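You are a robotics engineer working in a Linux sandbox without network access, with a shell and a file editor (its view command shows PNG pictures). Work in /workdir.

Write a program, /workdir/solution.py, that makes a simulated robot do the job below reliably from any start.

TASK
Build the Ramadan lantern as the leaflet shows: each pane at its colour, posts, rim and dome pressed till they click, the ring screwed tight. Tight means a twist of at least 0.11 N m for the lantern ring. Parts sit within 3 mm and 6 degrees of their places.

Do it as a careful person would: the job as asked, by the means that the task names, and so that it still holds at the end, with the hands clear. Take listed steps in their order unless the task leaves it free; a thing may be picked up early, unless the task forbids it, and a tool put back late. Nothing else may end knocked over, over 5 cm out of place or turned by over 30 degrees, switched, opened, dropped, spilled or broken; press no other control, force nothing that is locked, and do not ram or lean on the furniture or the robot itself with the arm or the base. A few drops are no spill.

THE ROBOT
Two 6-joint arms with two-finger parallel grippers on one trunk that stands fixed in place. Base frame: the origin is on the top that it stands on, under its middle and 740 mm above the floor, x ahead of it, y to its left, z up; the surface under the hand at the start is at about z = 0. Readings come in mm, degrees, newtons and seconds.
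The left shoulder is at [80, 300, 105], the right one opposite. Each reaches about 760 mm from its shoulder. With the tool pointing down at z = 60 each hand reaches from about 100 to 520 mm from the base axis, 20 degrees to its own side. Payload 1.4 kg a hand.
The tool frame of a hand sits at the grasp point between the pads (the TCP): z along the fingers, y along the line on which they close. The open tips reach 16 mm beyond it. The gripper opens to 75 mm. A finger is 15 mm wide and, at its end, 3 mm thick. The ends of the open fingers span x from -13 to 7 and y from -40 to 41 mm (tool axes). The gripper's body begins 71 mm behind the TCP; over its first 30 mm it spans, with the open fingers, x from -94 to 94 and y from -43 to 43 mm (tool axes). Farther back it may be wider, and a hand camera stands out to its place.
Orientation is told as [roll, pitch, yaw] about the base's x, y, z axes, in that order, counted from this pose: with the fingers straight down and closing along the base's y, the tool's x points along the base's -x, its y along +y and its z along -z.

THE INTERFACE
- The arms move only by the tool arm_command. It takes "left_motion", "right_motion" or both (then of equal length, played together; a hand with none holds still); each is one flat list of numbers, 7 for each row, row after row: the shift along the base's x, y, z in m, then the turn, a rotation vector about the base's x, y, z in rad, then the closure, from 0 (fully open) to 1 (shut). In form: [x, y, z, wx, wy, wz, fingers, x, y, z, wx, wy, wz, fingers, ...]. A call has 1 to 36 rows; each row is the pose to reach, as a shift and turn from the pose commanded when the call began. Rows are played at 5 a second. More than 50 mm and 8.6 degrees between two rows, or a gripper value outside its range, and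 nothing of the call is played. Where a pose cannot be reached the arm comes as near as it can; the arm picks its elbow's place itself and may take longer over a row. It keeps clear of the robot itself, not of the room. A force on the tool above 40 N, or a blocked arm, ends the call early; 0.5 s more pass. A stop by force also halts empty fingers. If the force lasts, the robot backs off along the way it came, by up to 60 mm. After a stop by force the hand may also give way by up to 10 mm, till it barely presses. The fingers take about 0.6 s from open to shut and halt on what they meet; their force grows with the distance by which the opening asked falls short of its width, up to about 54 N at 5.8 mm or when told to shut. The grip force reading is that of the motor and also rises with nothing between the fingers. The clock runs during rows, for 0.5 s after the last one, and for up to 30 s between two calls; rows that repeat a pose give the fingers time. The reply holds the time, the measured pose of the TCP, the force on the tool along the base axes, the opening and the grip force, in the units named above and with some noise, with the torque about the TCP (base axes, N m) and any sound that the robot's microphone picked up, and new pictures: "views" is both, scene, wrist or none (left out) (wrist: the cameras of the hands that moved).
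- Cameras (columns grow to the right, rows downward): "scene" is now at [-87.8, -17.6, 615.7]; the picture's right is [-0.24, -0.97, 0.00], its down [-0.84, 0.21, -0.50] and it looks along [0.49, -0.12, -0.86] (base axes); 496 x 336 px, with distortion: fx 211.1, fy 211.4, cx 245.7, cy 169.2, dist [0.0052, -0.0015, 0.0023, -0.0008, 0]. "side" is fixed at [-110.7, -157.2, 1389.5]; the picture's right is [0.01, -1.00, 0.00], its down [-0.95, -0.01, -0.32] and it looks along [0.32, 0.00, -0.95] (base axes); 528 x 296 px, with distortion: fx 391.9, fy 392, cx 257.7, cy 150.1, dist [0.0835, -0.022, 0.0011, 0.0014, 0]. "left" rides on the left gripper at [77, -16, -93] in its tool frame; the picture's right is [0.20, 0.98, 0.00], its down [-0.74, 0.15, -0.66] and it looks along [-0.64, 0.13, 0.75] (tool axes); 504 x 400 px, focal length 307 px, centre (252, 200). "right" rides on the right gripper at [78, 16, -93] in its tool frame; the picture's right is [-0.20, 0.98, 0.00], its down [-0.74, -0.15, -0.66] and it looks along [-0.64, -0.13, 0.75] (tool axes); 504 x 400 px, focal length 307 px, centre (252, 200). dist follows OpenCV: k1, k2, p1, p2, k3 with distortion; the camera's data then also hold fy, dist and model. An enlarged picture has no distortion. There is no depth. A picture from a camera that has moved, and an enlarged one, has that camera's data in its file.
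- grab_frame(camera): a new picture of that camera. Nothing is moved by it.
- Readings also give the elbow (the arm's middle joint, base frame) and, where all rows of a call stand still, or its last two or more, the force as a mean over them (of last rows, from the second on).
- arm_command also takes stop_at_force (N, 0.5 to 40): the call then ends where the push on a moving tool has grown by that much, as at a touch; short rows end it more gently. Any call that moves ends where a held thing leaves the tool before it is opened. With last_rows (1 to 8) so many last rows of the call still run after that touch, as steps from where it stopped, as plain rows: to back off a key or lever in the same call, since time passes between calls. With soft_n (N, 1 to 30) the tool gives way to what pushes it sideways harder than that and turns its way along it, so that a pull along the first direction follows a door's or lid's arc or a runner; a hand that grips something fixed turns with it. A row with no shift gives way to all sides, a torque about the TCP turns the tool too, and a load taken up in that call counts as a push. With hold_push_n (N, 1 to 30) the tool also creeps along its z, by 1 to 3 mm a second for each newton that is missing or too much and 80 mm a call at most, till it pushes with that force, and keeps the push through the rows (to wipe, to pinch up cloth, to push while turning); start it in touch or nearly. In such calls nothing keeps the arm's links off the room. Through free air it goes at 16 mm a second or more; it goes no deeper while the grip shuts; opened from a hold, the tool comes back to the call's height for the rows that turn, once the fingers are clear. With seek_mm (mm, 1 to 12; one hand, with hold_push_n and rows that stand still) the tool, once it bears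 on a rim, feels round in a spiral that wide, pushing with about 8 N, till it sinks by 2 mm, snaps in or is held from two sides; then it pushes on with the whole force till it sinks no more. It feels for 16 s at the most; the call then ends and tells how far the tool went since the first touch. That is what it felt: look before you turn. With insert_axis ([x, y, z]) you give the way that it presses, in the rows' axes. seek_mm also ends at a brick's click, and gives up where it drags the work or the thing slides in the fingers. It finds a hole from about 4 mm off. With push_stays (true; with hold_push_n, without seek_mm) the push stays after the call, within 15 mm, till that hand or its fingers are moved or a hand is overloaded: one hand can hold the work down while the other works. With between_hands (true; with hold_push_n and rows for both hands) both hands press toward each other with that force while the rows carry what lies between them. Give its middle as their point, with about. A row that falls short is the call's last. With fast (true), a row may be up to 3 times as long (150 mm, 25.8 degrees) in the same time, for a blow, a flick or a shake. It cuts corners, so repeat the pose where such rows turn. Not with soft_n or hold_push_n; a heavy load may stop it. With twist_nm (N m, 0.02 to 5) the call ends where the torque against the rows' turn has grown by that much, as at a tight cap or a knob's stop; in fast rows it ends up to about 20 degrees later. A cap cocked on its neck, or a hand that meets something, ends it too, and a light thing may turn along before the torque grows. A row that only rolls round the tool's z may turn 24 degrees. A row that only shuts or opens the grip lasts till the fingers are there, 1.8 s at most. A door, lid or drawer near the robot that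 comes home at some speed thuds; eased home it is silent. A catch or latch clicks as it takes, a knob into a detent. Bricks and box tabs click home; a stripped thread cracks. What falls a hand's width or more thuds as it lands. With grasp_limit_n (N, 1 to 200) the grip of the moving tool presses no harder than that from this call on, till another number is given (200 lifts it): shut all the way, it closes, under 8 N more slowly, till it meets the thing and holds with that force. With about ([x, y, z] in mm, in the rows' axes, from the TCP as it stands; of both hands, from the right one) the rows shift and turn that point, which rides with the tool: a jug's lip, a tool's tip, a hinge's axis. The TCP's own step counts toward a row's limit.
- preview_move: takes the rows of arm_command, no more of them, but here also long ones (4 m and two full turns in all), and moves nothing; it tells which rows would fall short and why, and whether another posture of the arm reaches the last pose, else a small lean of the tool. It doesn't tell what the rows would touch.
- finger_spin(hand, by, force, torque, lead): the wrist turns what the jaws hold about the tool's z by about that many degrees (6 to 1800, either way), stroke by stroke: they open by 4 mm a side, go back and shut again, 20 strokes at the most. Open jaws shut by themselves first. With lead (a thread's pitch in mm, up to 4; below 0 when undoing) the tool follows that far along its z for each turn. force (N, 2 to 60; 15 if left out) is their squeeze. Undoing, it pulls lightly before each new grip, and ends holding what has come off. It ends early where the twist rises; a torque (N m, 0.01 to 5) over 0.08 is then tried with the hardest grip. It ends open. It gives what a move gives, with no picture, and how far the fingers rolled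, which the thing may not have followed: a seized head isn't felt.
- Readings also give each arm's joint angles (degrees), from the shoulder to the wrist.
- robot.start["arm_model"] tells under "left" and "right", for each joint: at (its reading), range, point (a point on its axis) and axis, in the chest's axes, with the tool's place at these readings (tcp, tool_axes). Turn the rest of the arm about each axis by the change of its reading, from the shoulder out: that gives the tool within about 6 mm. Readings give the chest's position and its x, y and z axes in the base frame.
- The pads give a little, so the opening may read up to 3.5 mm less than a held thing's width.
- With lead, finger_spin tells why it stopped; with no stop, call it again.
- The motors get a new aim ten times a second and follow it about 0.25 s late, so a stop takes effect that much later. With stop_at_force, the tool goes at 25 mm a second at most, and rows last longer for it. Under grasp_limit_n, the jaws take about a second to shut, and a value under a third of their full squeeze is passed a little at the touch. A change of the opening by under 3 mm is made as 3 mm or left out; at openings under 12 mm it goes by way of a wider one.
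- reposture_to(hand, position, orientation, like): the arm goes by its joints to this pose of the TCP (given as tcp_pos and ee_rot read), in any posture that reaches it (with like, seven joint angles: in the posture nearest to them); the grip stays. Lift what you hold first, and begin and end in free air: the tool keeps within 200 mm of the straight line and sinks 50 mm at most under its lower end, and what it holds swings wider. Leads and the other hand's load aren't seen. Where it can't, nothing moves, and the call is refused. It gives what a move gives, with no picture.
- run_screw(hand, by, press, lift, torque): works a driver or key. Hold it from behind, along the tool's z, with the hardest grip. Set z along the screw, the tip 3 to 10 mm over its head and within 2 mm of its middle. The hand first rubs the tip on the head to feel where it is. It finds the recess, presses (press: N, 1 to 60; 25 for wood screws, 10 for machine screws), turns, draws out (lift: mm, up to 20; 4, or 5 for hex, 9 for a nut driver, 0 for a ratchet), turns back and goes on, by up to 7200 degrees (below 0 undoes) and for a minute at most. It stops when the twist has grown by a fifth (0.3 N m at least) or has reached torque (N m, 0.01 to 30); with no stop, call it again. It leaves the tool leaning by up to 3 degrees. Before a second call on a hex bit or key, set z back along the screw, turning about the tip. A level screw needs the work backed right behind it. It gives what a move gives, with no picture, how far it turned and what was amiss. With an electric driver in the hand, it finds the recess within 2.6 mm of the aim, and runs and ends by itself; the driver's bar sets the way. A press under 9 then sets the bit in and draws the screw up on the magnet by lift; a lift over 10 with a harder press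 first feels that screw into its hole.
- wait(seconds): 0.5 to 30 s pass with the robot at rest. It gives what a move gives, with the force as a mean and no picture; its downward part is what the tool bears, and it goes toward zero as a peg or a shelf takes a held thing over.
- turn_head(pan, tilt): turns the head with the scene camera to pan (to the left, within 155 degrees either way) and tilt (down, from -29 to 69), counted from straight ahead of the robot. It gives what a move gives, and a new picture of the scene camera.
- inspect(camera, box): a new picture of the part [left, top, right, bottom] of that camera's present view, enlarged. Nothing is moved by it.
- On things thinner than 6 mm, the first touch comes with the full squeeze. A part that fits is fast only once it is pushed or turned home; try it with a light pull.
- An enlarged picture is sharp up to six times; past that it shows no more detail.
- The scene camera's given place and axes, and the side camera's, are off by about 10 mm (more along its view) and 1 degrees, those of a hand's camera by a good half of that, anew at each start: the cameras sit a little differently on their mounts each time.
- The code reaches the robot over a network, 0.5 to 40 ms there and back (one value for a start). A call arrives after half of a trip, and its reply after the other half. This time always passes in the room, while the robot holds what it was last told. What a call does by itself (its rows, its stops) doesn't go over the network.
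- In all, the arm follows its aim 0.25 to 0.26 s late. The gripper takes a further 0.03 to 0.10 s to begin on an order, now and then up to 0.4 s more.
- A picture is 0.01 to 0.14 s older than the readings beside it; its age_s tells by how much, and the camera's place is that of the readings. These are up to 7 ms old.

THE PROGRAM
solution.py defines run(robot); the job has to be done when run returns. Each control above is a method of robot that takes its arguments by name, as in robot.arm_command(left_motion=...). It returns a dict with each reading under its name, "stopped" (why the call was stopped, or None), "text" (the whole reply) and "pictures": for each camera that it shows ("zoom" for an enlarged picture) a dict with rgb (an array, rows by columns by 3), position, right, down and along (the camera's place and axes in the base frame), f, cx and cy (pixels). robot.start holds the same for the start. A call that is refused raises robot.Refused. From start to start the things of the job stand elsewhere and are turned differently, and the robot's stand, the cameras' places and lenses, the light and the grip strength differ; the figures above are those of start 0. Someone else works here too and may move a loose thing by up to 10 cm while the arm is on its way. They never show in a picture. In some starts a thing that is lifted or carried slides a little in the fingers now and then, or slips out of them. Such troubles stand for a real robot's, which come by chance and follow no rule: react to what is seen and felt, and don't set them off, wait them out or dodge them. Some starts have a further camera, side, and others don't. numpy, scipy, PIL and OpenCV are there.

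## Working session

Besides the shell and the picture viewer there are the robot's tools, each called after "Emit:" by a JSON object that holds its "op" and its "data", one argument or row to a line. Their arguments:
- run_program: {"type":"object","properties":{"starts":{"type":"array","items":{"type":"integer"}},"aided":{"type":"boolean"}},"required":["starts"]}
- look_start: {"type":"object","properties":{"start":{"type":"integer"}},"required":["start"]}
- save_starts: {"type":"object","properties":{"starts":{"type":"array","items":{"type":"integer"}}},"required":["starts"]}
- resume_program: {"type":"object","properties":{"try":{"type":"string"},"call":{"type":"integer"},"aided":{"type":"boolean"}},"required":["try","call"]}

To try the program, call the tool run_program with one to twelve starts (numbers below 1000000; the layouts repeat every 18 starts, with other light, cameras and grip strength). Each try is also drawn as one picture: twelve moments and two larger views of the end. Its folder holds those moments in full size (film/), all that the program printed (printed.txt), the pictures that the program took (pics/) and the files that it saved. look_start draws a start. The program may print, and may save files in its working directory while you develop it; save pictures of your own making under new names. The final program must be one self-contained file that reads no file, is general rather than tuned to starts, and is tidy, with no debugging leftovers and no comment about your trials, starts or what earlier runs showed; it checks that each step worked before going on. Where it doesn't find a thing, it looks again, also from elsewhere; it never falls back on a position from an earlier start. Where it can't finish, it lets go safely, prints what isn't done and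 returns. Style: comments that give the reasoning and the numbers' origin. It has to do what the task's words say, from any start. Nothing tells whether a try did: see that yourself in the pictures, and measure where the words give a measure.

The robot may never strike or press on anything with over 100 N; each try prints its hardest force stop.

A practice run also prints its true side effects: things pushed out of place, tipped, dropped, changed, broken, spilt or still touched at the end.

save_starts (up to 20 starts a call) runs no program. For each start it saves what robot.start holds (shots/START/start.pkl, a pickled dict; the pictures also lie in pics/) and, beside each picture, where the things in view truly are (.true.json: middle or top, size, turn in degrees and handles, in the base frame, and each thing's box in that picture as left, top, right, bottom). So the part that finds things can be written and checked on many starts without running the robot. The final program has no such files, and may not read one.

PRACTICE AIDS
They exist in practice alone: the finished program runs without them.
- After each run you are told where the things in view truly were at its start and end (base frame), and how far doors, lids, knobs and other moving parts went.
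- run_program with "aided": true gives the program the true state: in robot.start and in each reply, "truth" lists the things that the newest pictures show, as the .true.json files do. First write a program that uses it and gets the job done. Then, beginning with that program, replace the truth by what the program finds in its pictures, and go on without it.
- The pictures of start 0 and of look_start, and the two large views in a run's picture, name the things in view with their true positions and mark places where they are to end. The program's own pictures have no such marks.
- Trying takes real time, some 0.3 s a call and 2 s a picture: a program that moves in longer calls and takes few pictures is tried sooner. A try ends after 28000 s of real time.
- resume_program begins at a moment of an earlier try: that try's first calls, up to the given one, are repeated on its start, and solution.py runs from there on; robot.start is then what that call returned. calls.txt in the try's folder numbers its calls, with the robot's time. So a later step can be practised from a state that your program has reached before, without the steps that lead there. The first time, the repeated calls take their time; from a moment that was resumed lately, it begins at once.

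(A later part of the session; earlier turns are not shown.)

```bash
cd /workdir && sed -n 301,570p dev/steps.py; cat dev/main.py dev/dbg.py
```

```text
        if press(arm, seat, (9,), apply(inv(arm.grip), (3, 0, 12))) or -3.5 < offset(arm, seat)[2] < 4.5:
            break
    let_go(arm, 12)
    confirm(arm if rim.clicked else press_collar(cell, rim), rim)


def set_dome(cell, dome):
    arm, seat = fetch(cell, dome, 20)
    bring(arm, shifted(z=20) @ seat)
    any(press(arm, seat, (12, 20, 27, 34)) for _ in pecks(arm, shifted(z=COLLAR_TOP - RIM_PLATE) @ seat))
    leave(arm, 17)


def set_crown(cell, crown):
    arm, seat = fetch(cell, crown, 30)
    crown.model = crown_model(False)
    bring(arm, shifted(z=30) @ seat)
    any(lower(arm, seat, 2) for _ in pecks(arm, shifted(z=STUD_TOP - KNOB_TOP) @ seat))
    leave(arm, 16)


def turning_range(arm, ring, grasp, opening):
    """The middle and the width (degrees) of the widest range through which the arm can turn this grasp on the stud."""
    yaws = np.arange(0, 360, 5)
    poses = arm.cell.base.T @ shifted(z=5) @ ring.place @ rz(yaws) @ grasp
    ok = ease(arm, poses, opening, [ring]) + 0.03 * np.abs(ik(arm.hand, poses)[:, 5]) > 9
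    runs = [np.cumprod(np.roll(ok, -k)).sum() for k in range(len(yaws))]
    return yaws[np.argmax(runs)] + 2.5 * (max(runs) - 1), 5.0 * (max(runs) - 1)


def set_ring(cell, ring):
    """Hold the ring by its nut, bear on the stud with it and turn till the thread has caught."""
    arm, _ = fetch(cell, ring, 15, rz(np.arange(0, 360, 10)))
    middle, width = turning_range(arm, ring, inv(arm.grip), arm.width)
    note('range', middle, width)
    start, sweep = ring.place @ rz(middle + min(40, width / 2)), min(80, width)
    entry = shifted(z=RING_ENTRY) @ start
    bring(arm, shifted(z=20) @ start)
    for _ in range(6):
        hover(arm, shifted(z=2.5) @ entry)
        arm.line(tool_for(arm, shifted(z=-3) @ entry), step=1.5, touching=True)
        arm.line(tool_for(arm, shifted(z=-3) @ entry), step=0.5, push=downward(arm, 3), touching=True)
        measure(arm, ring)
        off = offset(arm, start)
        note('on stud', off, arm.force)
        if norm(off[:2]) < 1.8:
            for turned in np.linspace(0, sweep, 5)[1:]:
                way = [tool_for(arm, shifted(z=off[2] - 1) @ start @ rz(-a)) for a in (turned - sweep / 8, turned)]
                arm.line(*way, step=6, push=downward(arm, 3), touching=True)
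            note('turned', offset(arm, start))
        arm.relax()
        # The arm is so soft here that a pull of 1.5 N lifts a ring that has not caught by over 5 mm.
        before = offset(arm, start)[2]
        arm.line(shifted(z=2) @ arm.T, step=1, push=downward(arm, -1.5), touching=True)
        rise = offset(arm, start)[2] - before
        measure(arm, ring)
        off = offset(arm, start)
        note('pulled', rise, off, arm.force)
        arm.relax()
        if rise < 2.5 and norm(off[:2]) < 2.5 and off[2] < RING_ENTRY - 0.5:
            ring.seat = shifted(z=RING_ENTRY - 3) @ start @ rz(off[5])
            return leave(arm, 15)
        arm.line(shifted(z=max(RING_ENTRY + 5 - off[2], 1)) @ arm.T, step=3)
    raise Trouble("the ring's thread does not catch")


def tighten(cell, ring):
    """Screw the ring down in quarter turns, taking its loop by the faces and by the edges in turn."""
    def tool(yaw):
        return cell.base.T @ shifted(z=height) @ ring.place @ rz(yaw) @ grasp

    def sweep(first, last, **options):
        arm.line(*[tool(yaw) for yaw in np.linspace(first, last, int(abs(first - last) / 8) + 2)[1:]], rest=0, **options)

    def hand_yaw():
        return end + wrap(heading((inv(cell.base.T @ ring.place) @ arm.T @ inv(grasp))[:, 0]) - end)

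    def twist():
        return arm.torque[2] + np.cross(arm.T[:3, 3] - ring.T[:3, 3], arm.force)[2] / 1000

    def creep():
        """Go on in small steps. The reading is up to 0.1 N m too high, and rises by 0.016 N m a degree once the
        ring is seated; so 5 degrees past a steady 0.15 N m, the twist is between 0.13 and 0.25 N m."""
        first, firm = hand_yaw(), 0
        for yaw in np.arange(first - 1.5, max(first - 25, end - 4), -1.5):
            arm.line(tool(yaw), step=3, touching=True)
            firm = firm + 1 if twist() >= 0.15 else 0
            note('creep', yaw, hand_yaw(), twist(), arm.width)
            if arm.width < arm.held_width - 0.5:        # the loop is working its way out of the pads
                return firm > 0
            if firm == 2:
                arm.line(tool(yaw - 5), step=3, touching=True)
                note('final', hand_yaw(), twist(), arm.width)
                return True
        return False

    grasp = held_at((0, 0, RING_LOOP), 60, (0, 0, 10))
    arm = max(cell.arms.values(), key=lambda arm: turning_range(arm, ring, grasp, 60)[1])
    end = turning_range(arm, ring, grasp, 60)[0] - 50
    note('range', arm.hand, turning_range(arm, ring, grasp, 60))
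    seat = inv(ring.place) @ ring.seat
    height, yaw = seat[2, 3], heading(seat[:, 0])
    arm.closure = 1 - 60 / FULL_OPENING
    arm.travel(approach(tool(end + 45), 40))
    for stroke in range(48):        # the thread has under 7 turns of 1 mm
        if stroke % 3 == 0:
            found = measure(arm, ring, 0 if stroke else 4)
            if not found.good(0.4):
                ring.holder = None
                raise Trouble('the ring is not seen on its stud')
            seat = inv(cell.base.T @ ring.place) @ found.T
            # Each picture tells the height to 1.5 mm only, but the thread tells exactly how it changes.
            height, yaw = height + (seat[2, 3] - height) / min(2 + stroke / 3, 5), heading(seat[:, 0])
        begin = end + 8 + (yaw - end - 8) % 90
        if stroke:
            sweep(hand_yaw(), begin, step=14)
        else:
            arm.line(approach(tool(begin), 40), tool(begin))
        arm.fingers(0)
        note('stroke', stroke, height, yaw, begin - end, arm.width, apply(arm.T, (0, 0, 10)) - apply(tool(begin), (0, 0, 10)))
        ring.holder = None
        arm.hold(ring, inv(arm.T) @ cell.base.T @ shifted(z=height) @ ring.place @ rz(yaw))
        try:
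            if not (2 < arm.width < 8 or 33 < arm.width < 39):
                raise Trouble('the fingers missed the ring')
            try:
                sweep(begin, end, step=14 if height > 2.5 else 7, touching=True, twist_nm=0.12,
                      push=downward(arm, 1.5 if height > 5 else 0))
                resists = twist() >= 0.15
            except Stopped:
                resists = True
            note('   end', hand_yaw() - end, twist(), arm.force, arm.width, resists)
            tight = resists and creep() and height < 3
            if arm.push.any():
                arm.relax(1)
        finally:
            turned = begin - hand_yaw()
            height, yaw, arm.held = height - turned / 360, yaw - turned, None
            cell.set_in(ring, cell.base, shifted(z=height) @ ring.place @ rz(yaw))
            arm.fingers(60)
        if tight:
            with contextlib.suppress(Trouble):
                sweep(hand_yaw(), end + 45, step=14)
                arm.line(approach(arm.T, 40))
            return
    raise Trouble('the ring does not get tight')


# ---------------------------------------------------------------- the job

class Part(Thing):
    """A part of the lantern: its place on the base, the step that sets it there, and how it is taken.

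    The spare holds are only for moving it on the table."""

    def __init__(self, name, model, turns, place, step, hold, spare=(), clicks=False, rests=(np.eye(4),)):
        super().__init__(name, model, turns=turns, rests=rests)
        self.place, self.step, self.hold, self.spare, self.clicks = place, step, hold, list(spare), clicks


def make_parts():
    """All parts in the leaflet's order. The more upright the hand, the stiffer the arm, hence the cost of a tilt."""
    def hold(poses, tilts, *sizes):
        tilts = np.array(tilts, float)
        return Hold(poses(tilts), 0.4 * np.abs(tilts), *sizes)

    rim_foot = BASE_TOP + POST_HEIGHT
    crown_foot = rim_foot + RIM_PLATE + KNOB_TOP
    # Close to a wall there is room for the gripper's body only if the hand leans sideways.
    leans, tilts = np.meshgrid((0, -10, 10, -15, 15, -20, 20, -25, 25), np.arange(0, 51, 10))
    candle = Hold(shifted(z=47) @ rx(leans) @ held_at((0, 0, 0), tilts), 0.3 * tilts + 0.5 * np.abs(leans), 33, 22)
    pane = hold(lambda t: held_at((0, 0, PANE_HEIGHT - 12), t), (15, 20, 25, 30, 35, 40, 50), 22, 4)
    post = hold(lambda t: on_axis(POST_HEIGHT, t, 2.8), (10, 15, 20, 25, 30, 35, 42, 50), 9, 4.6, 2.0)      # by its pin
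    rim = hold(lambda t: np.array([held_at((0, side * COLLAR_OUT, RIM_PLATE + 1.5), t, (7, 0, TIP)) for side in (1, -1)]),
               (10, 20, 30, 40), 16, 2.5)       # by a wall of its collar
    dome = hold(lambda t: rz([0, 20, 40])[:, None] @ on_axis(63, t), (25, 30, 35, 40, 45), 44, 23.8)       # by its knob
    crown = hold(lambda t: on_axis(2.5, t), (30, 35, 40, 45), 54, 34)
    nut = hold(lambda t: rz(90) @ held_at((0, 0, 6), 90 - t, (2.5, 0, 12.5)), (0, 5, 10, 15, 20), 36, 22.4)
    return [
        Part('candle', CANDLE, 24, shifted(z=WELL_FLOOR), set_candle, candle),
        *[Part('pane', pane_model('glass'), 2, None, set_pane, pane) for _ in range(6)],
        *[Part('post', POST, 24, rz(60 * k) @ shifted(PIN_OUT, 0, BASE_TOP), set_post, post, clicks=True) for k in range(6)],
        Part('rim', RIM, 6, shifted(z=rim_foot), set_rim, rim, clicks=True),
        Part('dome', dome_model(), 6, shifted(z=rim_foot + RIM_PLATE), set_dome, dome,
             [hold(lambda t: rz([0, 30])[:, None] @ on_axis(65, t), (-10, 0, 12), 44, 23.8)], clicks=True),
        Part('crown', crown_model(True), 24, shifted(z=crown_foot), set_crown, crown, [hold(lambda t: on_axis(3.5, t), (-10, 0, 15), 50, 34)]),
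        Part('ring', ring_model(), 2, shifted(z=crown_foot + CROWN_HEIGHT), set_ring, nut,
             [hold(lambda t: shifted(z=6) @ rx(102) @ rz([90, -90])[:, None] @ held_at((0, 0, 0), t, (1, 0, 11)), (-15, 0, 15, 30), 36, 22.4)], rests=[rx(-102)])]


def survey_room(cell, base):
    """Find the walls and the base, and by the base the errors of the arms and cameras."""
    cell.lens['scene'] = cell.call('turn_head', pan=0, tilt=52)['pictures']['scene']
    views = head_views(cell)
    find_room(cell, views, cell.leaflet, 20.0)
    locate(cell, base, views)
    calibrate(cell, 5)


def survey_table(cell, base):
    """Find all the rest, and which pane belongs in which slot."""
    views = head_views(cell)
    find_room(cell, views, cell.leaflet, 2.0)
    for thing in cell.racks + sorted((p for p in cell.parts if p.holder is None), key=lambda p: -p.radius):
        locate(cell, thing, views)
        thing.home = thing.T
    cell.park()
    marks = read_marks(cell)
    for pane, slot in zip(cell.parts_in(cell.racks[0]), match_panes(cell, cell.racks[0], marks)):
        pane.name, pane.model = marks[slot] + ' pane', pane_model(marks[slot])
        pane.place = rz(60 * slot + 30) @ shifted(SLOT_OUT, 0, WELL_FLOOR) @ rz(90)
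    base.model, cell.floor = base_model(marks), 0.0


def set_part(cell, part):
    cell.fitting = part
    if part.holder is not cell.base:
        check_table(cell)
        part.step(cell, part)
    if part.step is set_ring:
        tighten(cell, part)


def furnish(cell):
    cell.parts, cell.leaflet = make_parts(), Thing('leaflet', LEAFLET)
    cell.racks = [Thing('pane rack', PANE_RACK), Thing('post rack', POST_RACK)]
    cell.things += cell.parts + cell.racks + [cell.leaflet]
    for rack, step in zip(cell.racks, (set_pane, set_post)):
        for part, y in zip([p for p in cell.parts if p.step is step], RACK_PLACES):
            part.holder, part.seat = rack, shifted(0, y, RACK_FLOOR)


def in_order(cell):
    """The parts in the leaflet's order. Of panes and posts the far places come first, so that none hides the next one.

    The posts are taken from right to left: the one nearest the leaflet may need its rack pulled, by one of the others."""
    def nearness(place):
        return -norm(apply(cell.base.T, place[:3, 3]) - cell.left.shoulder)

    posts = cell.parts_in(cell.racks[1])
    for post, place in zip(sorted(posts, key=lambda p: p.T[1, 3]), sorted((p.place for p in posts), key=nearness)):
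        post.place = place
    steps = [part.step for part in cell.parts]
    return sorted(cell.parts, key=lambda p: (steps.index(p.step), nearness(p.place)))


def build(cell):
    for arm in cell.arms.values():      # the fingertips may begin just between the tops of the panes
        with contextlib.suppress(Trouble):
            arm.line(shifted(z=20) @ arm.T @ ry(-6))
    for step in (survey_room, survey_table, set_base):
        persist(cell, cell.base, step)
    for part in in_order(cell):
        persist(cell, part, set_part)


def clear_hands(cell):
    for arm in cell.arms.values():
        with contextlib.suppress(Trouble):
            if arm.held:
                recover(cell, arm.held)
            if arm.held:
                put_down(arm, shifted(*free_spots(cell, arm.held, arm, 1)[0]) @ arm.held.resting(arm.held.T))
        with contextlib.suppress(Trouble):
            arm.park()


def run(robot):
    cell = Cell(robot)
    furnish(cell)
    try:
        build(cell)
        print('The lantern is built.')
    except Trouble as trouble:
        missing = [part.name for part in cell.parts if part.holder is not cell.base]
        print('Giving up: %s. Not done: %s.' % (trouble, ', '.join(missing + ['tightening the ring'])))
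    clear_hands(cell)
# ---- dev only
import pickle, time, traceback, os, warnings; warnings.simplefilter("ignore")
np.set_printoptions(precision=2, suppress=True, linewidth=200)
DBG = dict(n=0, t0=time.time(), truth={}, time=0, calls=0, draw=True, stop=None, go_on=True)
def show(T): return np.r_[T[:3, 3], Rot.from_matrix(T[:3, :3]).as_euler('xyz', degrees=True)]
def fmt(a):
    if isinstance(a, tuple): a = np.array(a, float)
    if isinstance(a, np.ndarray): return ' '.join(str((show(a) if a.shape == (4, 4) else a).round(1 if a.size and np.abs(a).max() > 2 else 2)).split()).replace('[ ', '[').replace(' ]', ']').replace('. ', ' ')
    return '%.2f' % a if isinstance(a, float) else str(a)
def where(e): return ' < '.join('%s:%d' % (f.name, f.lineno) for f in traceback.extract_tb(e.__traceback__)[:0:-1][:7])
def drawn(v, items, blockers=()):
    im = np.clip(v.rgb[:, :, ::-1] * 1.25, 0, 255).astype(np.uint8).copy()
    for model, T, *bl in items:
        P, n, c = outline(v, model, T, bl[0] if bl else blockers)
        if not len(P): continue
        uv = v.project(apply(T, P)); off, cl = find_edges(v, uv, n, c, 3); kk = v.f / max(60, np.median(v.depth(apply(T, P))))
        for p, o, k in zip(uv, off, cl):
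            cv2.circle(im, tuple(np.round(p * 8).astype(int)), 6, (0, 255, 0) if k > 0.17 and abs(o) < max(1.2, .4 * kk) else (255, 0, 255), -1, cv2.LINE_AA, 3)
    return im
def note(*a, view=None, items=(), blockers=()):
    tag = ''
    if view is not None and DBG['draw']:
        DBG['n'] += 1; tag = '#%d@%d' % (DBG['n'], view.call)
        cv2.imwrite('v%03d.jpg' % DBG['n'], drawn(view, items, blockers), [cv2.IMWRITE_JPEG_QUALITY, 85])
    with open('log.txt', 'a') as f: print('c%d' % DBG['calls'], *map(fmt, a), tag, file=f)
_call = Cell.call
def _logged(self, control, **k):
    DBG['calls'] += 1
    t = time.time(); r = _call(self, control, **k); DBG[control] = DBG.get(control, 0) + time.time() - t; DBG['last'] = r if 'left_contact_force' in r else DBG.get('last'); DBG['time'] = r.get('time', DBG['time'])
    if r.get('truth'):
        with open('truth.txt', 'a') as f: print(DBG['calls'], [(t['name'], t.get('centre'), t.get('yaw'), t.get('size')) for t in (r['truth']['things'] if isinstance(r['truth'], dict) else r['truth'])], file=f)
    if control == 'arm_command':
        with open('joints.txt', 'a') as f: print(DBG['calls'], *np.r_[self.left.joints, self.right.joints, self.left.width, self.right.width].round(1), file=f)
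    extra = [l for l in r['text'].split('\n') if l and not l.startswith(('time', 'left_', 'right_', 'chest', 'head', 'right j', 'left j', 'stops so', 'hardest press'))]
    if control == 'arm_command' and (extra or r['stopped']) or r.get('heard'): note('  TEXT', extra)
    return r
Cell.call = _logged
_look = Cell.look
def _looked(self, *a, **k):
    v = _look(self, *a, **k); v.call = DBG['calls']; return v
Cell.look = _looked
def save_state(cell, name, kind='s'):
    plain = lambda o, keys: {k: getattr(o, k) for k in keys if hasattr(o, k)}
    ix = lambda t: cell.things.index(t) if t else None
    st = dict(calls=DBG['calls'], cell=dict(plain(cell, ('floor', 'head_error', 'marks', 'site', 'clicks') + ('sightings',) * (kind == 's')), lens={k: {**{a: b for a, b in v.items() if a != 'rgb'}, 'rgb': np.zeros(v['rgb'].shape[:2] + (0,))} for k, v in cell.lens.items()}),
              arms={h: dict(plain(a, ('errors', 'slack', 'lag', 'side', 'sag', 'free_sag', 'closure', 'grip', 'push', 'aim', 'mount', 'q', 'width', 'held_width', 'balked')), held=ix(a.held)) for h, a in cell.arms.items()},
              things=[dict(plain(t, ('name', 'T', 'slack', 'seat', 'place', 'home', 'clicked')), holder=ix(t.holder), colours=[q.colour for q in t.model]) for t in cell.things],
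              walls=[(w.name, w.points, w.T, w.slack) for w in cell.walls])
    pickle.dump(st, open(kind + '%04d_%s.pkl' % (DBG['calls'], name.replace(' ', '_')), 'wb'))
def load_state(cell, path):
    st = pickle.load(open(path, 'rb')); DBG['calls'] = st['calls']; cell.__dict__.update(st['cell'])
    cell.walls = [Thing(n, [Piece(None, P)], T, s) for n, P, T, s in st['walls']]
    for t, d in zip(cell.things, st['things']):
        colours = d.pop('colours'); t.__dict__.update(d); t.holder = None if d['holder'] is None else cell.things[d['holder']]
        if t is cell.base: t.model = base_model(colours[2::2])
        elif t.name.endswith('pane'): t.model = pane_model(colours[0])
        elif t.name == 'crown': t.model = crown_model(t.holder is None and not any(a['held'] == cell.things.index(t) for a in st['arms'].values()))
    for h, a in cell.arms.items():
        a.__dict__.update(st['arms'][h]); a.held = None if a.held is None else cell.things[a.held]
class Enough(BaseException): pass
_measure = measure
def measure(arm, part, search=0.0):
    save_state(arm.cell, '%s_%d_%d' % (arm.hand, arm.cell.things.index(part), search), 'm'); return _measure(arm, part, search)
_persist = persist
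def persist(cell, thing, step, tries=5):
    top = not DBG.get('depth'); DBG['depth'] = DBG.get('depth', 0) + 1
    def guarded(cell, thing):
        save_state(cell, thing.name)
        try: return step(cell, thing)
        except Trouble: raise
        except Exception as e: note('CRASH', repr(e), where(e)); raise Trouble('CRASH ' + repr(e) + where(e))
    guarded.__name__ = getattr(step, '__name__', 'pull')
    try:
        if top and DBG['stop'] and thing.name.endswith(DBG['stop']): raise Enough
        return _persist(cell, thing, guarded, tries)
    except Trouble:
        if not (top and DBG['go_on'] and thing.name.endswith(('candle', 'pane'))): raise
        print('SKIPPED', thing.name); note('SKIPPED', thing.name); clear_hands(cell); cell.parts.remove(thing)
    finally: DBG['depth'] -= 1
def run(robot):
    import cProfile, pstats
    pr = cProfile.Profile(); cell = Cell(robot); furnish(cell); DBG['cell'] = cell
    try:
        try: pr.runcall(main, cell); print('BUILT'); note('BUILT')
        except Trouble as e: print('GAVE UP', e); note('GAVE UP', e)
        except Enough: print('ENOUGH')
        save_state(cell, 'end'); clear_hands(cell)
    except Exception as e: print('CRASH', where(e), repr(e)); note('CRASH', repr(e), where(e))
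    pstats.Stats(pr, stream=open('prof.txt', 'w')).sort_stats('cumtime').print_stats(45)
    print('real %.0f sim %.0f calls %d arm %.0f pics %.0f' % (time.time() - DBG['t0'], DBG['time'], DBG['calls'], DBG.get('arm_command', 0), DBG.get('inspect', 0)))
    if DBG['stop']: robot.turn_head(pan=150, tilt=-20)
def main(cell): build(cell)
```

```bash
cd /workdir && cat dev/find.py dev/body.py dev/parts.py
```

```text
# ---------------------------------------------------------------- finding things on the table

TABLE = block(np.arange(92, 560, 4), np.arange(-780, 720, 4), (0,))     # all that either arm can reach


class Pattern:
    """A thing in one of the ways that it rests on the table, for a search over all places and turns."""

    def __init__(self, model, rest, period):
        self.model = [Piece(q.colour, q.points, q.normal) for q in model if q.colour in MATERIALS.keys() - {'gap', 'bore'}]
        points = apply(rest, np.vstack([q.points for q in model]))
        self.rest, self.height, self.radius = rest, points[:, 2].max(), np.linalg.norm(points[:, :2], axis=1).max()
        self.blur = np.clip(self.radius / 24, 2.0, 10.0)
        self.yaws = np.linspace(0, period, math.ceil(np.radians(period) * self.radius / (2.5 * self.blur)), endpoint=False)

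    @functools.lru_cache(2000)
    def probes(self, slope, yaw):
        """Points just inside and outside its outline, and their colours, for an eye that looks along x and so far down."""
        eye = shifted(z=self.height / 2) @ ry(90 + slope) @ rz(-90) @ shifted(z=-600)
        scale = min(1.5, 140 / math.hypot(self.radius, self.height / 2))
        view = View({'rgb': np.zeros((8, 8, 3)), 'f': 600 * scale, 'cx': 160, 'cy': 160}, eye)
        view.h = view.w = 320
        T = rz(yaw) @ self.rest
        spots, n, colours = outline(view, self.model, T)
        some = np.linspace(0, len(spots) - 1, min(len(spots), 60)).astype(int)
        spots, out = apply(T, spots[some]), self.blur * n[some] @ view.R[:, :2].T
        return np.stack([spots - out, spots + 1.4 * out]), colours[some]

    def search(self, view, spots, blockers):
        """The best score (0 to 1) at each of these spots of the table, and the yaw that gives it."""
        scores, yaws = np.zeros((2, len(spots)))
        middle = spots + Z * self.height / 2
        shown = np.flatnonzero(view.inside(view.project(middle)) & (view.depth(middle) > 80))
        if not len(shown):
            return scores, yaws
        k = view.f / np.median(view.depth(middle[shown]))
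        free = 1 - view.mask([apply(T, q.points) for model, T in view.blockers + blockers for q in model], k).astype(np.float32)
        free[[0, -1]] = free[:, [0, -1]] = 0
        around = cv2.blur(view.map(self.model[0].colour) * free, (int(1.5 * min(self.radius, 60) * k) + 1,) * 2)
        shown = shown[sample(around, view.project(middle[shown])) > 0.1]
        ray = middle[shown] - view.o
        bearing = np.degrees(np.arctan2(ray[:, 1], ray[:, 0]))
        slopes = 12 * np.round(np.degrees(np.arctan2(-ray[:, 2], np.hypot(*ray.T[:2]))) / 12)
        maps = {c: np.dstack([cv2.GaussianBlur(view.map(c), (0, 0), 0.6 * self.blur * k), free])
                for c in {q.colour for q in self.model}}
        for slope in np.unique(slopes):
            group, bearings = shown[slopes == slope], bearing[slopes == slope]
            frames = (inv(view.T) @ shifted(*spots[group].T) @ rz(bearings))[:, :3].astype(np.float32)
            for yaw in self.yaws:
                points, colours = self.probes(slope, yaw)
                total, seen = 0, np.full(len(group), 0.25 * len(colours) + 1)      # so a mostly hidden thing scores low
                for c in set(colours):
                    d = frames[:, :, :3] @ points[:, colours == c].reshape(-1, 3).T.astype(np.float32) + frames[:, :, 3:]
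                    uv = np.stack([view.c[i] + view.f * d[:, i] / np.maximum(d[:, 2], 1) for i in (0, 1)], -1)
                    inner, outer = np.split(sample(maps[c], uv), 2, axis=1)
                    weight = inner[..., 1] * outer[..., 1]
                    total = total + np.sum(weight * np.clip(inner[..., 0] - outer[..., 0], -0.3, 1), 1)
                    seen = seen + weight.sum(1)
                better = total / seen > scores[group]
                scores[group[better]], yaws[group[better]] = (total / seen)[better], (bearings + yaw)[better]
        return scores, yaws


def candidates(cell, thing, views, rests, count=3):
    """The poses on the table at which the thing matches these views best, with their scores, best first."""
    found, own = [], [thing] + cell.parts_in(thing)
    for rest in rests:
        symmetric = thing in cell.parts and abs(rest[2, 2]) > 0.99
        pattern = Pattern(cell.whole(thing), rest, 360 / len(thing.alike) if symmetric else 360)
        spots = TABLE[np.all(TABLE[:, :2] % (4 if pattern.blur < 4 else 8) < 4, 1)]
        spots = spots[table_gaps(cell, spots, own, 1.0) > -15]
        scores, yaws = np.array([pattern.search(view, spots, others(cell, *own)) for view in views]).transpose(1, 0, 2)
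        yaws, scores = yaws[scores.argmax(0), np.arange(len(spots))], scores.max(0)
        for _ in range(count):
            k = np.argmax(scores)
            found.append((scores[k], shifted(*spots[k]) @ rz(yaws[k]) @ rest))
            scores[np.linalg.norm(spots - spots[k], axis=1) < max(25, 0.6 * pattern.radius)] = 0
    return [(score, T) for score, T in sorted(found, key=lambda f: -f[0])[:count] if score > 0.12]


def others(cell, *things):
    """What may stand in the way of a look at these things."""
    return [(t.model, t.T) for t in cell.things if t.T is not None and t not in things and t.lumps[0].colour]


def glance(cell, camera, thing, guess=None, search=12.0, shift=(10, 10, 2), tilt=(0.7, 0.7, 10), reach=3.0):
    """Fit a thing, with all that stands in it, to a new picture enlarged to where it is thought to be."""
    guess = thing.T if guess is None else guess
    model, blockers = cell.whole(thing), others(cell, thing, *cell.parts_in(thing))
    view = cell.look(camera, apply(guess, np.vstack([q.points for q in model])), search + 6)
    tilt = tilt * np.array([1, 1, 0.01 if thing.round and abs(guess[2, 2]) > 0.9 else 1])
    found = fit([view], model, guess, shift, tilt, search, pose(p=guess[:3, 3]), blockers, reach)
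    found.view = view
    note('see', camera, thing.name, found.T, sixes(inv(guess) @ found.T), found.share, found.count, view=view, items=[(model, found.T)], blockers=blockers)
    return found


def see(arm, thing, **doubt):
    """Look at a thing with this hand's camera and, if it is about where it was, put its pose right."""
    found = glance(arm.cell, arm.hand, thing, **doubt)
    if found.good(0.45):
        arm.cell.put(thing, found.T)
        thing.slack = 0.0
    return found.good(0.45)


def turn_to(arm, target, distances, ignore=()):
    """Go to the nearest posture that gives this hand's camera a clear look at the target, from above and aslant."""
    choices = viewpoints(arm, target, distances, turns=45, tilts=(0, 35))
    if len(choices):
        choices = choices[np.argsort(np.linalg.norm(choices - arm.joints, axis=1))[:25]]
        blockers = others(arm.cell, *ignore)
        covered = [hidden(eye, target + circle(12, 0, 6), blockers).sum() for eye in arm.camera(choices)[:, :3, 3]]
        arm.travel(choices[np.argmin(covered)])
    return len(choices) > 0


def look_over(arm, thing):
    """Go and see a thing as a whole before the hand comes near it."""
    near, own = 170 + thing.radius, [thing] + arm.cell.parts_in(thing)
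    return not turn_to(arm, apply(thing.T, thing.middle), (near, near + 90), own) or see(arm, thing, search=20)


def head_views(cell):
    """The whole table in eight enlarged pictures."""
    cell.park()
    return [cell.look('scene', block(x, (y - 200, y + 200), (0, 100)), 0)
            for x in ((120, 340), (300, 560)) for y in (-510, -170, 170, 510)]


def hand_views(cell, near):
    """Pictures from the hands of what lies behind things for the head, beginning near this point."""
    for spot in sorted(block((190, 430), (-520, -290, -60, 170, 380), (20,)), key=lambda p: norm(p - near)):
        for arm in sorted(cell.arms.values(), key=lambda arm: abs(norm(spot - arm.shoulder) - 330)):
            if not arm.held and turn_to(arm, spot, (260, 380)):
                yield [cell.look(arm.hand)]
                break


def pick_out(cell, thing, views, rests):
    """Check the likeliest places in a closer picture each, and note the thing at the one that fits best."""
    best = (0, None)
    for score, guess in candidates(cell, thing, views, rests):
        if score < best[0]:
            break
        found = glance(cell, views[0].name, thing, guess, 8, 12, (1.5, 1.5, 10), max(4, thing.radius / 18))
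        note('candidate', thing.name, score, found.share, found.count)
        if found.good(0.5, 20) and score * found.share ** 2 > best[0]:
            # The fit was free to leave the table, since the camera's place is unsure; the line of sight leads back to it.
            eye, seen, meant = found.view.o, apply(found.T, thing.middle), apply(guess, thing.middle)
            spot = eye + (seen - eye) * (meant - eye)[2] / (seen - eye)[2]
            best = (score * found.share ** 2, shifted(*spot) @ rz(np.degrees(found.x[5])) @ shifted(*-meant) @ guess)
    cell.put(thing, best[1])
    thing.slack = 3.0
    return best[1] is not None


def locate(cell, thing, views=None):
    """Search the table for a thing: with the head, and then with the hands' cameras."""
    last = TABLE.mean(0) if thing.T is None else thing.T[:3, 3]
    thing.holder = None
    cell.put(thing, None)
    floor, cell.floor = cell.floor, 100.0       # it may stand anywhere, so the hands keep above it
    try:
        if not pick_out(cell, thing, views or head_views(cell), thing.rests) \
                and not any(pick_out(cell, thing, views, thing.rests) for views in hand_views(cell, last)):
            raise Trouble('the %s is nowhere to be seen' % thing.name)
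    finally:
        cell.floor = floor


def find_wall(views, facing_yaw, offsets):
    """The wall that lies in about this direction: it is where the table's grey meets the walls' colour."""
    yaws = facing_yaw + np.arange(-5, 5.1, 1.0)     # the robot does not stand quite square to the table
    scores = np.zeros((len(yaws), len(offsets)))
    for (k, yaw), view in itertools.product(enumerate(yaws), views):
        line = apply(rz(yaw), block(offsets, (0,), (0,))[:, None] + np.arange(-800, 800, 12)[:, None] * Y)
        table, wall, beyond = (sample(view.map(colour), view.project(line + apply(rz(yaw), d * X)))
                               for colour, d in (('table', -4), ('wall', 4), ('wall', 16)))
        scores[k] += np.sum(table * np.minimum(wall, beyond) * view.inside(view.project(line)) * (line[..., 0] > 0), 1)
    k, j = np.unravel_index(np.argmax(scores), scores.shape)
    note('wall', yaws[k], offsets[j], scores.max())
    # The shade at the wall's foot makes it seem about 4 mm farther off than it is.
    return Thing('wall', [Piece(None, block((0, 400), (-1000, 1000), (0, 900)))], rz(yaws[k]) @ shifted(offsets[j] - 4))


def find_room(cell, views, leaflet, slack):
    """Note the three walls and the leaflet's stand, which is taken to be solid behind the sheet."""
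    cell.walls = []
    if not pick_out(cell, leaflet, [cell.look('scene')], leaflet.rests):
        raise Trouble('the leaflet is not seen')
    sheet = leaflet.points
    cell.walls = [Thing('stand', [Piece(None, np.vstack([sheet, sheet + 150 * X]))], leaflet.T)] \
        + [find_wall(views, way, np.arange(near, 850, 2.0)) for way, near in ((0, 400), (90, 330), (-90, 330))]
    for wall in cell.walls:
        wall.slack = slack


def colour_scores(view, points, blockers=()):
    """How well those of the points that are in sight match each of the panes' colours."""
    points = points[~hidden(view.o, points, view.blockers + list(blockers))]
    return [sample(view.map(colour), view.project(points)).sum() / (len(points) + 1) for colour in COLOURS]


def read_marks(cell):
    """The colour of the mark at each of the base's six slots."""
    base = cell.base
    view = cell.look('scene', apply(base.T, base.points))
    mark = block((55.5, 57, 58.5), np.arange(-12, 13, 4), (BASE_TOP,))
    scores = np.array([colour_scores(view, apply(base.T @ rz(60 * k + 30), mark)) for k in range(6)])
    note('marks', scores.max(1), scores.argmax(1), np.sort(scores, 1)[:, 1])
    if scores.max(1).min() < 0.3:
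        raise Trouble("the base's colour marks cannot be read")
    return [COLOURS[k] for k in scores.argmax(1)]


def match_panes(cell, rack, marks):
    """For each pane in the rack, the slot whose mark it matches; done for all together, so that each slot gets one."""
    panes = cell.parts_in(rack)
    view = cell.look('scene', apply(rack.T, np.vstack([q.points for q in cell.whole(rack)])))
    face = block(np.arange(-17, 18, 4), (0,), np.arange(30, 99, 4))
    scores = np.array([colour_scores(view, apply(pane.T, face), others(cell, pane)) for pane in panes])
    _, slots = linear_sum_assignment(-scores[:, [COLOURS.index(colour) for colour in marks]])
    note('panes', scores.max(1), scores.argmax(1), np.sort(scores, 1)[:, 1], slots)
    if any(COLOURS[k] != marks[slot] for k, slot in zip(scores.argmax(1), slots)):
        raise Trouble("the panes' colours do not match the base's marks")
    return slots


# ---------------------------------------------------------------- the robot's own shape
# Measured in its pictures, in tool axes. A finger is a right-angled plate: its straight edge faces the
# camera at x = 7, its end is 12 mm wide at z = 16, and its far edge slopes away at about 45 degrees.

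TIP = 16.0
FULL_OPENING = 75.0
PARKED = np.array([0, -22, 62, 80, 0, 0.0])     # the hand high up, out of the other's way and of the head's sight of the table
CAMERA = {'left': np.array([77.0, -16.0, -93.0]), 'right': np.array([78.0, 16.0, -93.0])}


@functools.lru_cache(200)
def hand_model(opening):
    end = [(7, 0, TIP), (7, 2.8, TIP), (-4.6, 0, TIP), (-4.6, 2, TIP)]
    pad = [(7, 0, -7.7), (7, 6.85, -7.7), (-20.6, 0, -3), (-20.6, 2, -3)]
    neck = [(7, 2.4, -30), (7, 14, -30), (-46, 2.4, -30), (-46, 3, -30)]
    root = [(7, 3, -52), (7, 34, -52), (-92, 3, -42), (-92, 20, -52)]
    model = [Piece('dark', [(x, side * (y + opening / 2 + 0.1), z) for x, y, z in points], rough=rough)
             for side in (1, -1) for points, rough in ((end + pad, False), (pad + neck, False), (neck + root, True))]
    return model + [Piece('dark', block((-95, 12), (-43, 43), (-85, -48)), rough=True)]


# The rest of the arm as boxes for the pictures, and as balls (x, y, z, radius) for keeping clear.
LINK_BOXES = [[Piece(None, block(*size), rough=True) for size in sizes] for sizes in (
    [((-40, 42), (-46, 46), (-105, 28))],
    [((-30, 30), (-42, 42), (-20, UPPER + 40))],
    [((-105, 40), (-58, 58), (-45, 90)), ((-100, -20), (-42, 42), (0, FORE + 40))],
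    [((-82, 35), (-38, 38), (-30, 112))],
    [],
    [((-76, -12), (-32, 32), (-190, -85))])]
LINK_BALLS = [np.array(balls, float) for balls in (
    [(0, 0, -60, 58), (10, 0, 0, 60)],
    [(0, 0, z, 42) for z in (55, 110, 165, 215)],
    [(0, 0, 0, 58), (-55, 0, 35, 56)] + [(-60, 0, z, 42) for z in (95, 145, 195, 245)],
    [(-54, 0, 30, 37), (-58, 0, 76, 39), (-10, 0, 50, 38)])]
TRUNK_BALLS, ARM_BALLS = sum(map(len, LINK_BALLS[:2])), sum(map(len, LINK_BALLS))


@functools.lru_cache(200)
def hand_balls(hand, opening):
    """The hand as balls, the camera first."""
    balls = []
    for z, thick, far in ((14.5, 3, -6), (10, 3.8, -10), (4.5, 4.8, -15), (-2, 6, -21), (-10, 8, -28),
                          (-20, 11, -37), (-31, 15, -52), (-44, 24, -92)):
        r = thick / 2
        balls += [(x, side * (opening / 2 + r), z, r) for x in np.linspace(7 - r, far + r, 5) for side in (1, -1)]
    balls += [(x, y, -68, 17) for x in (-78, -54, -30, -5) for y in (-26, 0, 26)]
    balls += [(x, y, -55, 5) for x in (-90, -66, -42, -18, 7) for y in (-38, 38)]
    balls += [(x, y, -55, 5) for x in (-90, 7) for y in (-19, 0, 19)]
    balls += [(x, side * (opening / 2 + 16), -62, 12) for x in (-80, -42, -5) for side in (1, -1)]
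    balls += [(-44, 0, z, 32) for z in (-105, -135, -165)]
    y = CAMERA[hand][1]
    return np.array([(85, y, -102, 24), (55, y, -107, 13), (30, y / 2, -110, 13), (5, y / 4, -112, 13)] + balls)


def arm_blockers(hand, q, opening):
    frames = links(hand, q)
    return list(zip(LINK_BOXES, frames)) + [(hand_model(round(opening)), frames[5])]


def arm_balls(hand, q, opening, load=None):
    """Centres (postures x balls x 3) and radii of the arm, the hand and, last, what it holds."""
    frames = links(hand, np.atleast_2d(q))
    tool = hand_balls(hand, round(opening))
    sets = LINK_BALLS + [tool if load is None else np.vstack([tool, load])]
    centres = [b[:, :3] @ np.swapaxes(T[:, :3, :3], 1, 2) + T[:, None, :3, 3]
               for b, T in zip(sets, frames[:4] + frames[5:])]
    return np.concatenate(centres, 1), np.concatenate([b[:, 3] for b in sets])


# ---------------------------------------------------------------- the lantern's parts
# All sizes (mm) were measured in enlarged pictures of the parts. Each part's origin is the middle of its
# underside, and the corners of the six-sided ones lie on its x axis.

COLOURS = ('red', 'green', 'blue')
BASE_TOP, BASE_SIDE, WELL_FLOOR, WELL_SIDE = 30.4, 61.2, 16.3, 11.6     # the well is the candle's socket
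SLOT_OUT, PIN_OUT, PIN_TOP = 48.9, 56.4, 38.0
PANE_HEIGHT, POST_HEIGHT, POST_PIN = 102.0, 90.0, 8.0
RIM_PLATE, COLLAR_TOP, COLLAR_OUT = 6.0, 16.0, 36.0
KNOB_TOP, STUD_TOP, CROWN_HEIGHT = 76.5, 98.0, 12.0
RING_LOOP = 32.4
RACK_PLACES = np.arange(100, -101, -40)
RACK_FLOOR = 5.0
RING_ENTRY = 9.5        # how far above its seat the ring meets the stud's tip


def base_model(marks=()):
    model = [Piece('gold', lathe([(77, 0), (77, 5.8), (72.7, 16.4)], 6)),
             Piece('gold', lathe([(70.7, 16.4), (70.7, BASE_TOP)], 6))]
    for k, colour in enumerate(marks):
        model += [Piece(colour, block((52.85, 61.5), (-18, 18), (30.7,)), Z).placed(rz(60 * k + 30)),
                  Piece(colour, block((61.5,), (-18, 18), (18.6, 30.7)), X).placed(rz(60 * k + 30))]
    return model


def pane_model(colour):
    """Seen at a grazing angle a pane mirrors the room, so each face is a patch that counts only where it shows well."""
    corners = block((-21, 21), (-2, 2), (0, PANE_HEIGHT))
    return [Piece(colour, corners, rough=True)] \
        + [Piece(colour, corners[corners @ n == (corners @ n).max()], n) for n in (X, -X, Y, -Y, Z)]


def six_walls(outer, inner, bottom, top):
    return [Piece('gold', np.vstack([circle(r, z, 6, 60 * k)[:2] for r in (outer, inner) for z in (bottom, top)]))
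            for k in range(6)]


def dome_model():
    profile = np.array([(49.2, 12), (52.4, 18), (48.2, 32.6), (33.5, 48.4), (13.5, 61)])
    model = [Piece('gold', lathe([(49.2, 0), profile[0]], 6)), Piece('gold', lathe(profile, 6)),
             Piece('gold', lathe([(11.9, 61), (11.9, KNOB_TOP)])),
             Piece('gold', lathe([(2.8, KNOB_TOP), (2.8, STUD_TOP - 1), (1.8, STUD_TOP)], 16))]
    for band, size in ((1, 4.1), (2, 3.0)):     # a dark dot sits in the middle of each face of two bands
        low, high = (np.array([r * math.sqrt(0.75), 0, z]) for r, z in profile[band:band + 2])
        axes = np.array([Y, unit(high - low), np.cross(Y, unit(high - low))])
        dot = Piece('gap', circle(size, 0.3, 12) @ axes + (low + high) / 2, axes[2])
        model += [dot.placed(rz(30 + 60 * k)) for k in range(6)]
    return model


def crown_model(on_table):
    """On the table its sides are lost in its own shadow, and only the top is good to measure by."""
    return [Piece('teal', lathe(profile), rough=on_table) for profile in ([(13.5, 0), (13.5, 1.5)], [(13, 1.5), (17, 4), (17, CROWN_HEIGHT)])] \
        + [Piece('teal face', circle(17, CROWN_HEIGHT), Z), Piece('bore', circle(3.4, CROWN_HEIGHT, 16), Z)]


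def ring_model():
    tube = apply(shifted(15.8) @ rx(90), circle(2.9, 0, 12))
    arc = Piece('gold', np.vstack([tube, apply(rz(15), tube)]))
    nut = [Piece('gold', lathe([(11.2, 0), (11.2, 11.4), (4, 17.4)], 24)),
           Piece('gold face', circle(11.1, 0), -Z), Piece('bore', circle(3.4, 0, 16), -Z)]
    return nut + [arc.placed(shifted(z=RING_LOOP) @ rx(90) @ rz(15 * k)) for k in range(24)]


POST = [Piece('brass', lathe([(5.5, 0), (5.5, POST_HEIGHT)], 24)),
        Piece('brass', lathe([(2.3, POST_HEIGHT), (2.3, 95.5), (0.8, POST_HEIGHT + POST_PIN)], 12))]
CANDLE = [Piece('wax', lathe([(11, 0), (11, 58)])), Piece('white', circle(11, 58), Z)]
RIM = six_walls(69.25, 40.25, 0, RIM_PLATE) + six_walls(42.8, 40.25, RIM_PLATE, COLLAR_TOP)
PANE_RACK = [Piece('wood', block((-32, 32), (-116.5, 116.5), (0, 22)))]
POST_RACK = [Piece('wood', block((-23.7, 23.7), (-118, 118), (0, 27.7)))]
LEAFLET = [Piece('paper', [(x + t, y, z) for y in (-212, 212) for x, z in ((0, 0), (80, 294)) for t in (0, 1)])]
```

```bash
cd /workdir && ls runs | tail -14; ls runs/041_start68 | grep -v '^v\|^m' | tr '\n' ' '; grep -n "=====\|TROUBLE\|LEFT\|TEXT" runs/041_start68/log.txt | tail -42 | cut -c1-230
```

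```text
039_start53
040_start12
041_start55
041_start56
041_start58
041_start59
041_start61
041_start62
041_start64
041_start65
041_start66
041_start67
041_start68
041_start70
calls.txt film film.png joints.txt log.txt pics printed.txt prof.txt s0002_base.pkl s0042_base.pkl s0062_base.pkl s0068_rim.pkl s0119_candle.pkl s0153_green_pane.pkl s0193_blue_pane.pkl s0224_red_pane.pkl s0259_red_pane.pkl s0289_blue_pane.pkl s0320_green_pane.pkl s0356_post.pkl s0444_post.pkl s0479_post.pkl s0517_post.pkl s0565_post.pkl s0599_post.pkl s0670_rim.pkl s0742_rim.pkl solution.py truth.txt 27:c42 ===== survey_table base 0 87.90 
49:c62 ===== set_base base 0 92.30 
57:c68 ===== shift rim 0 92.30 
91:c119 ===== set_part candle 0 218.80 
138:c153 LEFT candle [0.2 -0.5 -0.1 0.7 0.3 -3.7] 0.85 136 
139:c153 ===== set_part green pane 0 265.10 
192:c193 LEFT green pane [-0.56 0.01 0.76 -1.29 -0.04 -0.26] 0.95 175 
193:c193 ===== set_part blue pane 0 318.50 
232:c224 LEFT blue pane [0.4 0.22 0.14 0.18 -0.24 0.2] 0.87 141 
233:c224 ===== set_part red pane 0 357.40 
280:c259 LEFT red pane [0.42 0.04 0.39 -0.65 -0.49 -0.58] 0.98 163 
281:c259 ===== set_part red pane 0 400.10 
324:c289 LEFT red pane [-0.07 -0.43 0.54 -0.2 0.07 -0.09] 0.93 80 
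325:c289 ===== set_part blue pane 0 436.50 
364:c320 LEFT blue pane [0.33 0.36 -0.39 1.66 -0.54 -0.72] 0.91 120 
365:c320 ===== set_part green pane 0 475.90 
416:c356 LEFT green pane [-0.7 -0.08 0.29 0.24 -0.06 0.2] 0.95 77 
417:c356 ===== set_part post 0 521.50 
508:c435   TEXT ['heard: snap'] 
526:c444 LEFT post [-0.31 -0.1 0.82 0.15 0.12 -0.31] 0.81 91 
527:c444 ===== set_part post 0 627.40 
557:c472   TEXT ['heard: snap'] 
569:c479 LEFT post [1.33 -0.58 0.93 0.15 -0.38 0.83] 0.94 67 
570:c479 ===== set_part post 0 683.30 
605:c508   TEXT ['heard: snap'] 
625:c517 LEFT post [0.86 0.79 0.1 0.19 -0.38 -0.56] 0.92 116 
626:c517 ===== set_part post 0 728.80 
675:c556   TEXT ['heard: snap'] 
691:c565 LEFT post [1.36 -0.62 0.25 -0.07 -0.91 1.53] 0.85 123 
692:c565 ===== set_part post 0 783.50 
719:c592   TEXT ['heard: snap'] 
731:c599 LEFT post [3.2 0.7 0 0.2 -1.6 -0.2] 0.90 57 
732:c599 ===== set_part post 0 826.20 
819:c663   TEXT ['heard: snap'] 
831:c670 LEFT post [0.3 0.4 1.7 0.3 -1.1 -2.1] 0.69 43 
832:c670 ===== set_part rim 0 914.20 
885:c723   TEXT ['heard: snap'] 
894:c728 LEFT rim [6.3 -4.1 -6.8 2.4 4.4 -0.5] 0.82 451 
895:c728 TROUBLE rim the rim is not seen in its place confirm:1794 < set_rim:2105 < set_part:2320 < guarded:2437 
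896:c728 ===== set_part rim 1 995.80 
917:c774 TROUBLE rim the base is nowhere to be seen locate:1379 < check_table:1851 < set_part:2319 < guarded:2437 
918:c774 ===== set_part rim 2 1056.50 
```

```bash
cd /workdir && cat tmp/g2.py tmp/seg.py tmp/m.py; cat b.sh; cat tmp/many.sh
```

```text
import sys; sys.argv=sys.argv[:1]
exec(open('/workdir/tmp/g1.py').read().split("if __name__")[0])
def states(run): return sorted(glob.glob(f'/workdir/{run}/s0*.pkl')+glob.glob(f'/workdir/{run}/s1*.pkl')) or sorted(glob.glob(f'/workdir/runs/{run}/s[01]*.pkl'))
def whyl(arm,q,opening=None,ignore=()):
    out={}
    for t in arm.cell.obstacles():
        if t not in ignore: out[t.name]=min(out.get(t.name,99),clearance(arm,q,opening,[o for o in arm.cell.obstacles() if o is not t],alone=True)[0])
    out['self/floor']=clearance(arm,q,opening,arm.cell.obstacles(),alone=True)[0]
    out['other']=arms_apart(arm,q)[0]
    return [(k,round(float(v),1)) for k,v in sorted(out.items(),key=lambda kv:kv[1])[:3]]
def layout(c):
    for t in c.things+c.walls:
        if t.T is not None and t.holder is None and t.name!='mast': print(' ',t.name,show(t.T).round(0)[[0,1,5]],end=';')
    print()
import re,sys
run,name,idx=sys.argv[1],sys.argv[2],[int(x) for x in sys.argv[3].split(',')]; N=int(sys.argv[4]) if len(sys.argv)>4 else 60
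segs=[s for s in re.split(r'(?m)^(?=c\d+ ===== set_part)',open(f'/workdir/runs/{run}/log.txt').read()) if re.match(r'c\d+ ===== set_part [\w ]*(%s)'%name,s)]
tr={}
for l in open(f'/workdir/runs/{run}/truth.txt'):
    c,r=l.split(' ',1); tr[int(c)]=r
import numpy as np
def rel(c,kind,guess):
    c=max(k for k in tr if k<=c); t=eval(tr[c]); b=[x for x in t if 'base' in x[0]]
    if not b: return ''
    b=b[0]; P=[np.array(x[1])-np.array(b[1]) for x in t if kind in x[0]]
    if not P: return ''
    # nearest regular place
    best=None
    for p in P:
        if np.hypot(*p[:2])>90: continue
        R={'post':56.4,'pane':48.9}.get(kind,0); a0={'post':0,'pane':30}.get(kind,0); zs={'post':60,'pane':48,'candle':26,'rim':109,'crown':189}.get(kind,0)
        for k in range(6):
            a=np.radians(b[2]+a0+60*k); u=np.array([np.cos(a),np.sin(a)]); d=p[:2]-R*u
            if np.linalg.norm(d)<25:
                e=np.array([d@u,d@[-u[1],u[0]],p[2]-zs])
                if best is None or np.linalg.norm(e)>np.linalg.norm(best): best=e
    return '' if best is None else ' TRUE(rad,tan,z) %s'%best.round(1)
for i in idx:
    n=0
    for l in segs[i].split('\n'):
        if re.match(r'c\d+ +#|c\d+ (see scene|route|lantern|  far|held -?[1-9])',l) or not l: continue
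        if ' held 0' in l: l=re.sub(r'held 0 \[.*?\] \[.*?\]','held',l)
        l=re.sub(r'#\d+@\d+','',l)[:135]
        if re.search(' (held|peck|rub|lowered|press) ',l): l+=rel(int(l.split()[0][1:]),name.split('|')[0],None)
        print(l); n+=1
        if n>=N: break
    print()
import sys, cv2, numpy as np
# usage: m.py out cols scale files...
out=sys.argv[1]; cols=int(sys.argv[2]); sc=float(sys.argv[3]); fs=sys.argv[4:]
ims=[cv2.imread(f) for f in fs]
ims=[cv2.resize(i,None,fx=sc,fy=sc,interpolation=cv2.INTER_CUBIC if sc>1 else cv2.INTER_AREA) for i in ims]
H=max(i.shape[0] for i in ims); W=max(i.shape[1] for i in ims)
rows=(len(ims)+cols-1)//cols
M=np.zeros((rows*H,cols*W,3),np.uint8)
for k,(i,f) in enumerate(zip(ims,fs)):
    cv2.putText(i,f.split('/')[-1][:-4],(3,14),0,0.45,(0,255,255),1)
    M[k//cols*H:k//cols*H+i.shape[0],k%cols*W:k%cols*W+i.shape[1]]=i
cv2.imwrite(out,M)
#!/bin/sh
cd /workdir; ./build.sh geo.py see.py body.py parts.py room.py arm.py cell.py find.py skills.py steps.py dbg.py ${1:+$1.py}
#!/bin/bash
# many.sh "layouts" seed opts...
export OMP_NUM_THREADS=1 OPENBLAS_NUM_THREADS=1; cp /workdir/solution.py /workdir/tmp/sol_$$.py; export SOL=/workdir/tmp/sol_$$.py
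L=$1; S=$2; shift 2
echo $L | tr ' ' '\n' | xargs -P 2 -I{} sh -c "timeout 900 python3 /workdir/dev/sim.py {} $S $* > /workdir/tmp/o_{}_$S.txt 2>&1"
for l in $L; do echo "== $l"; uniq -c /workdir/tmp/o_${l}_$S.txt | tail -n 12 | cut -c5-200; done; rm $SOL
```

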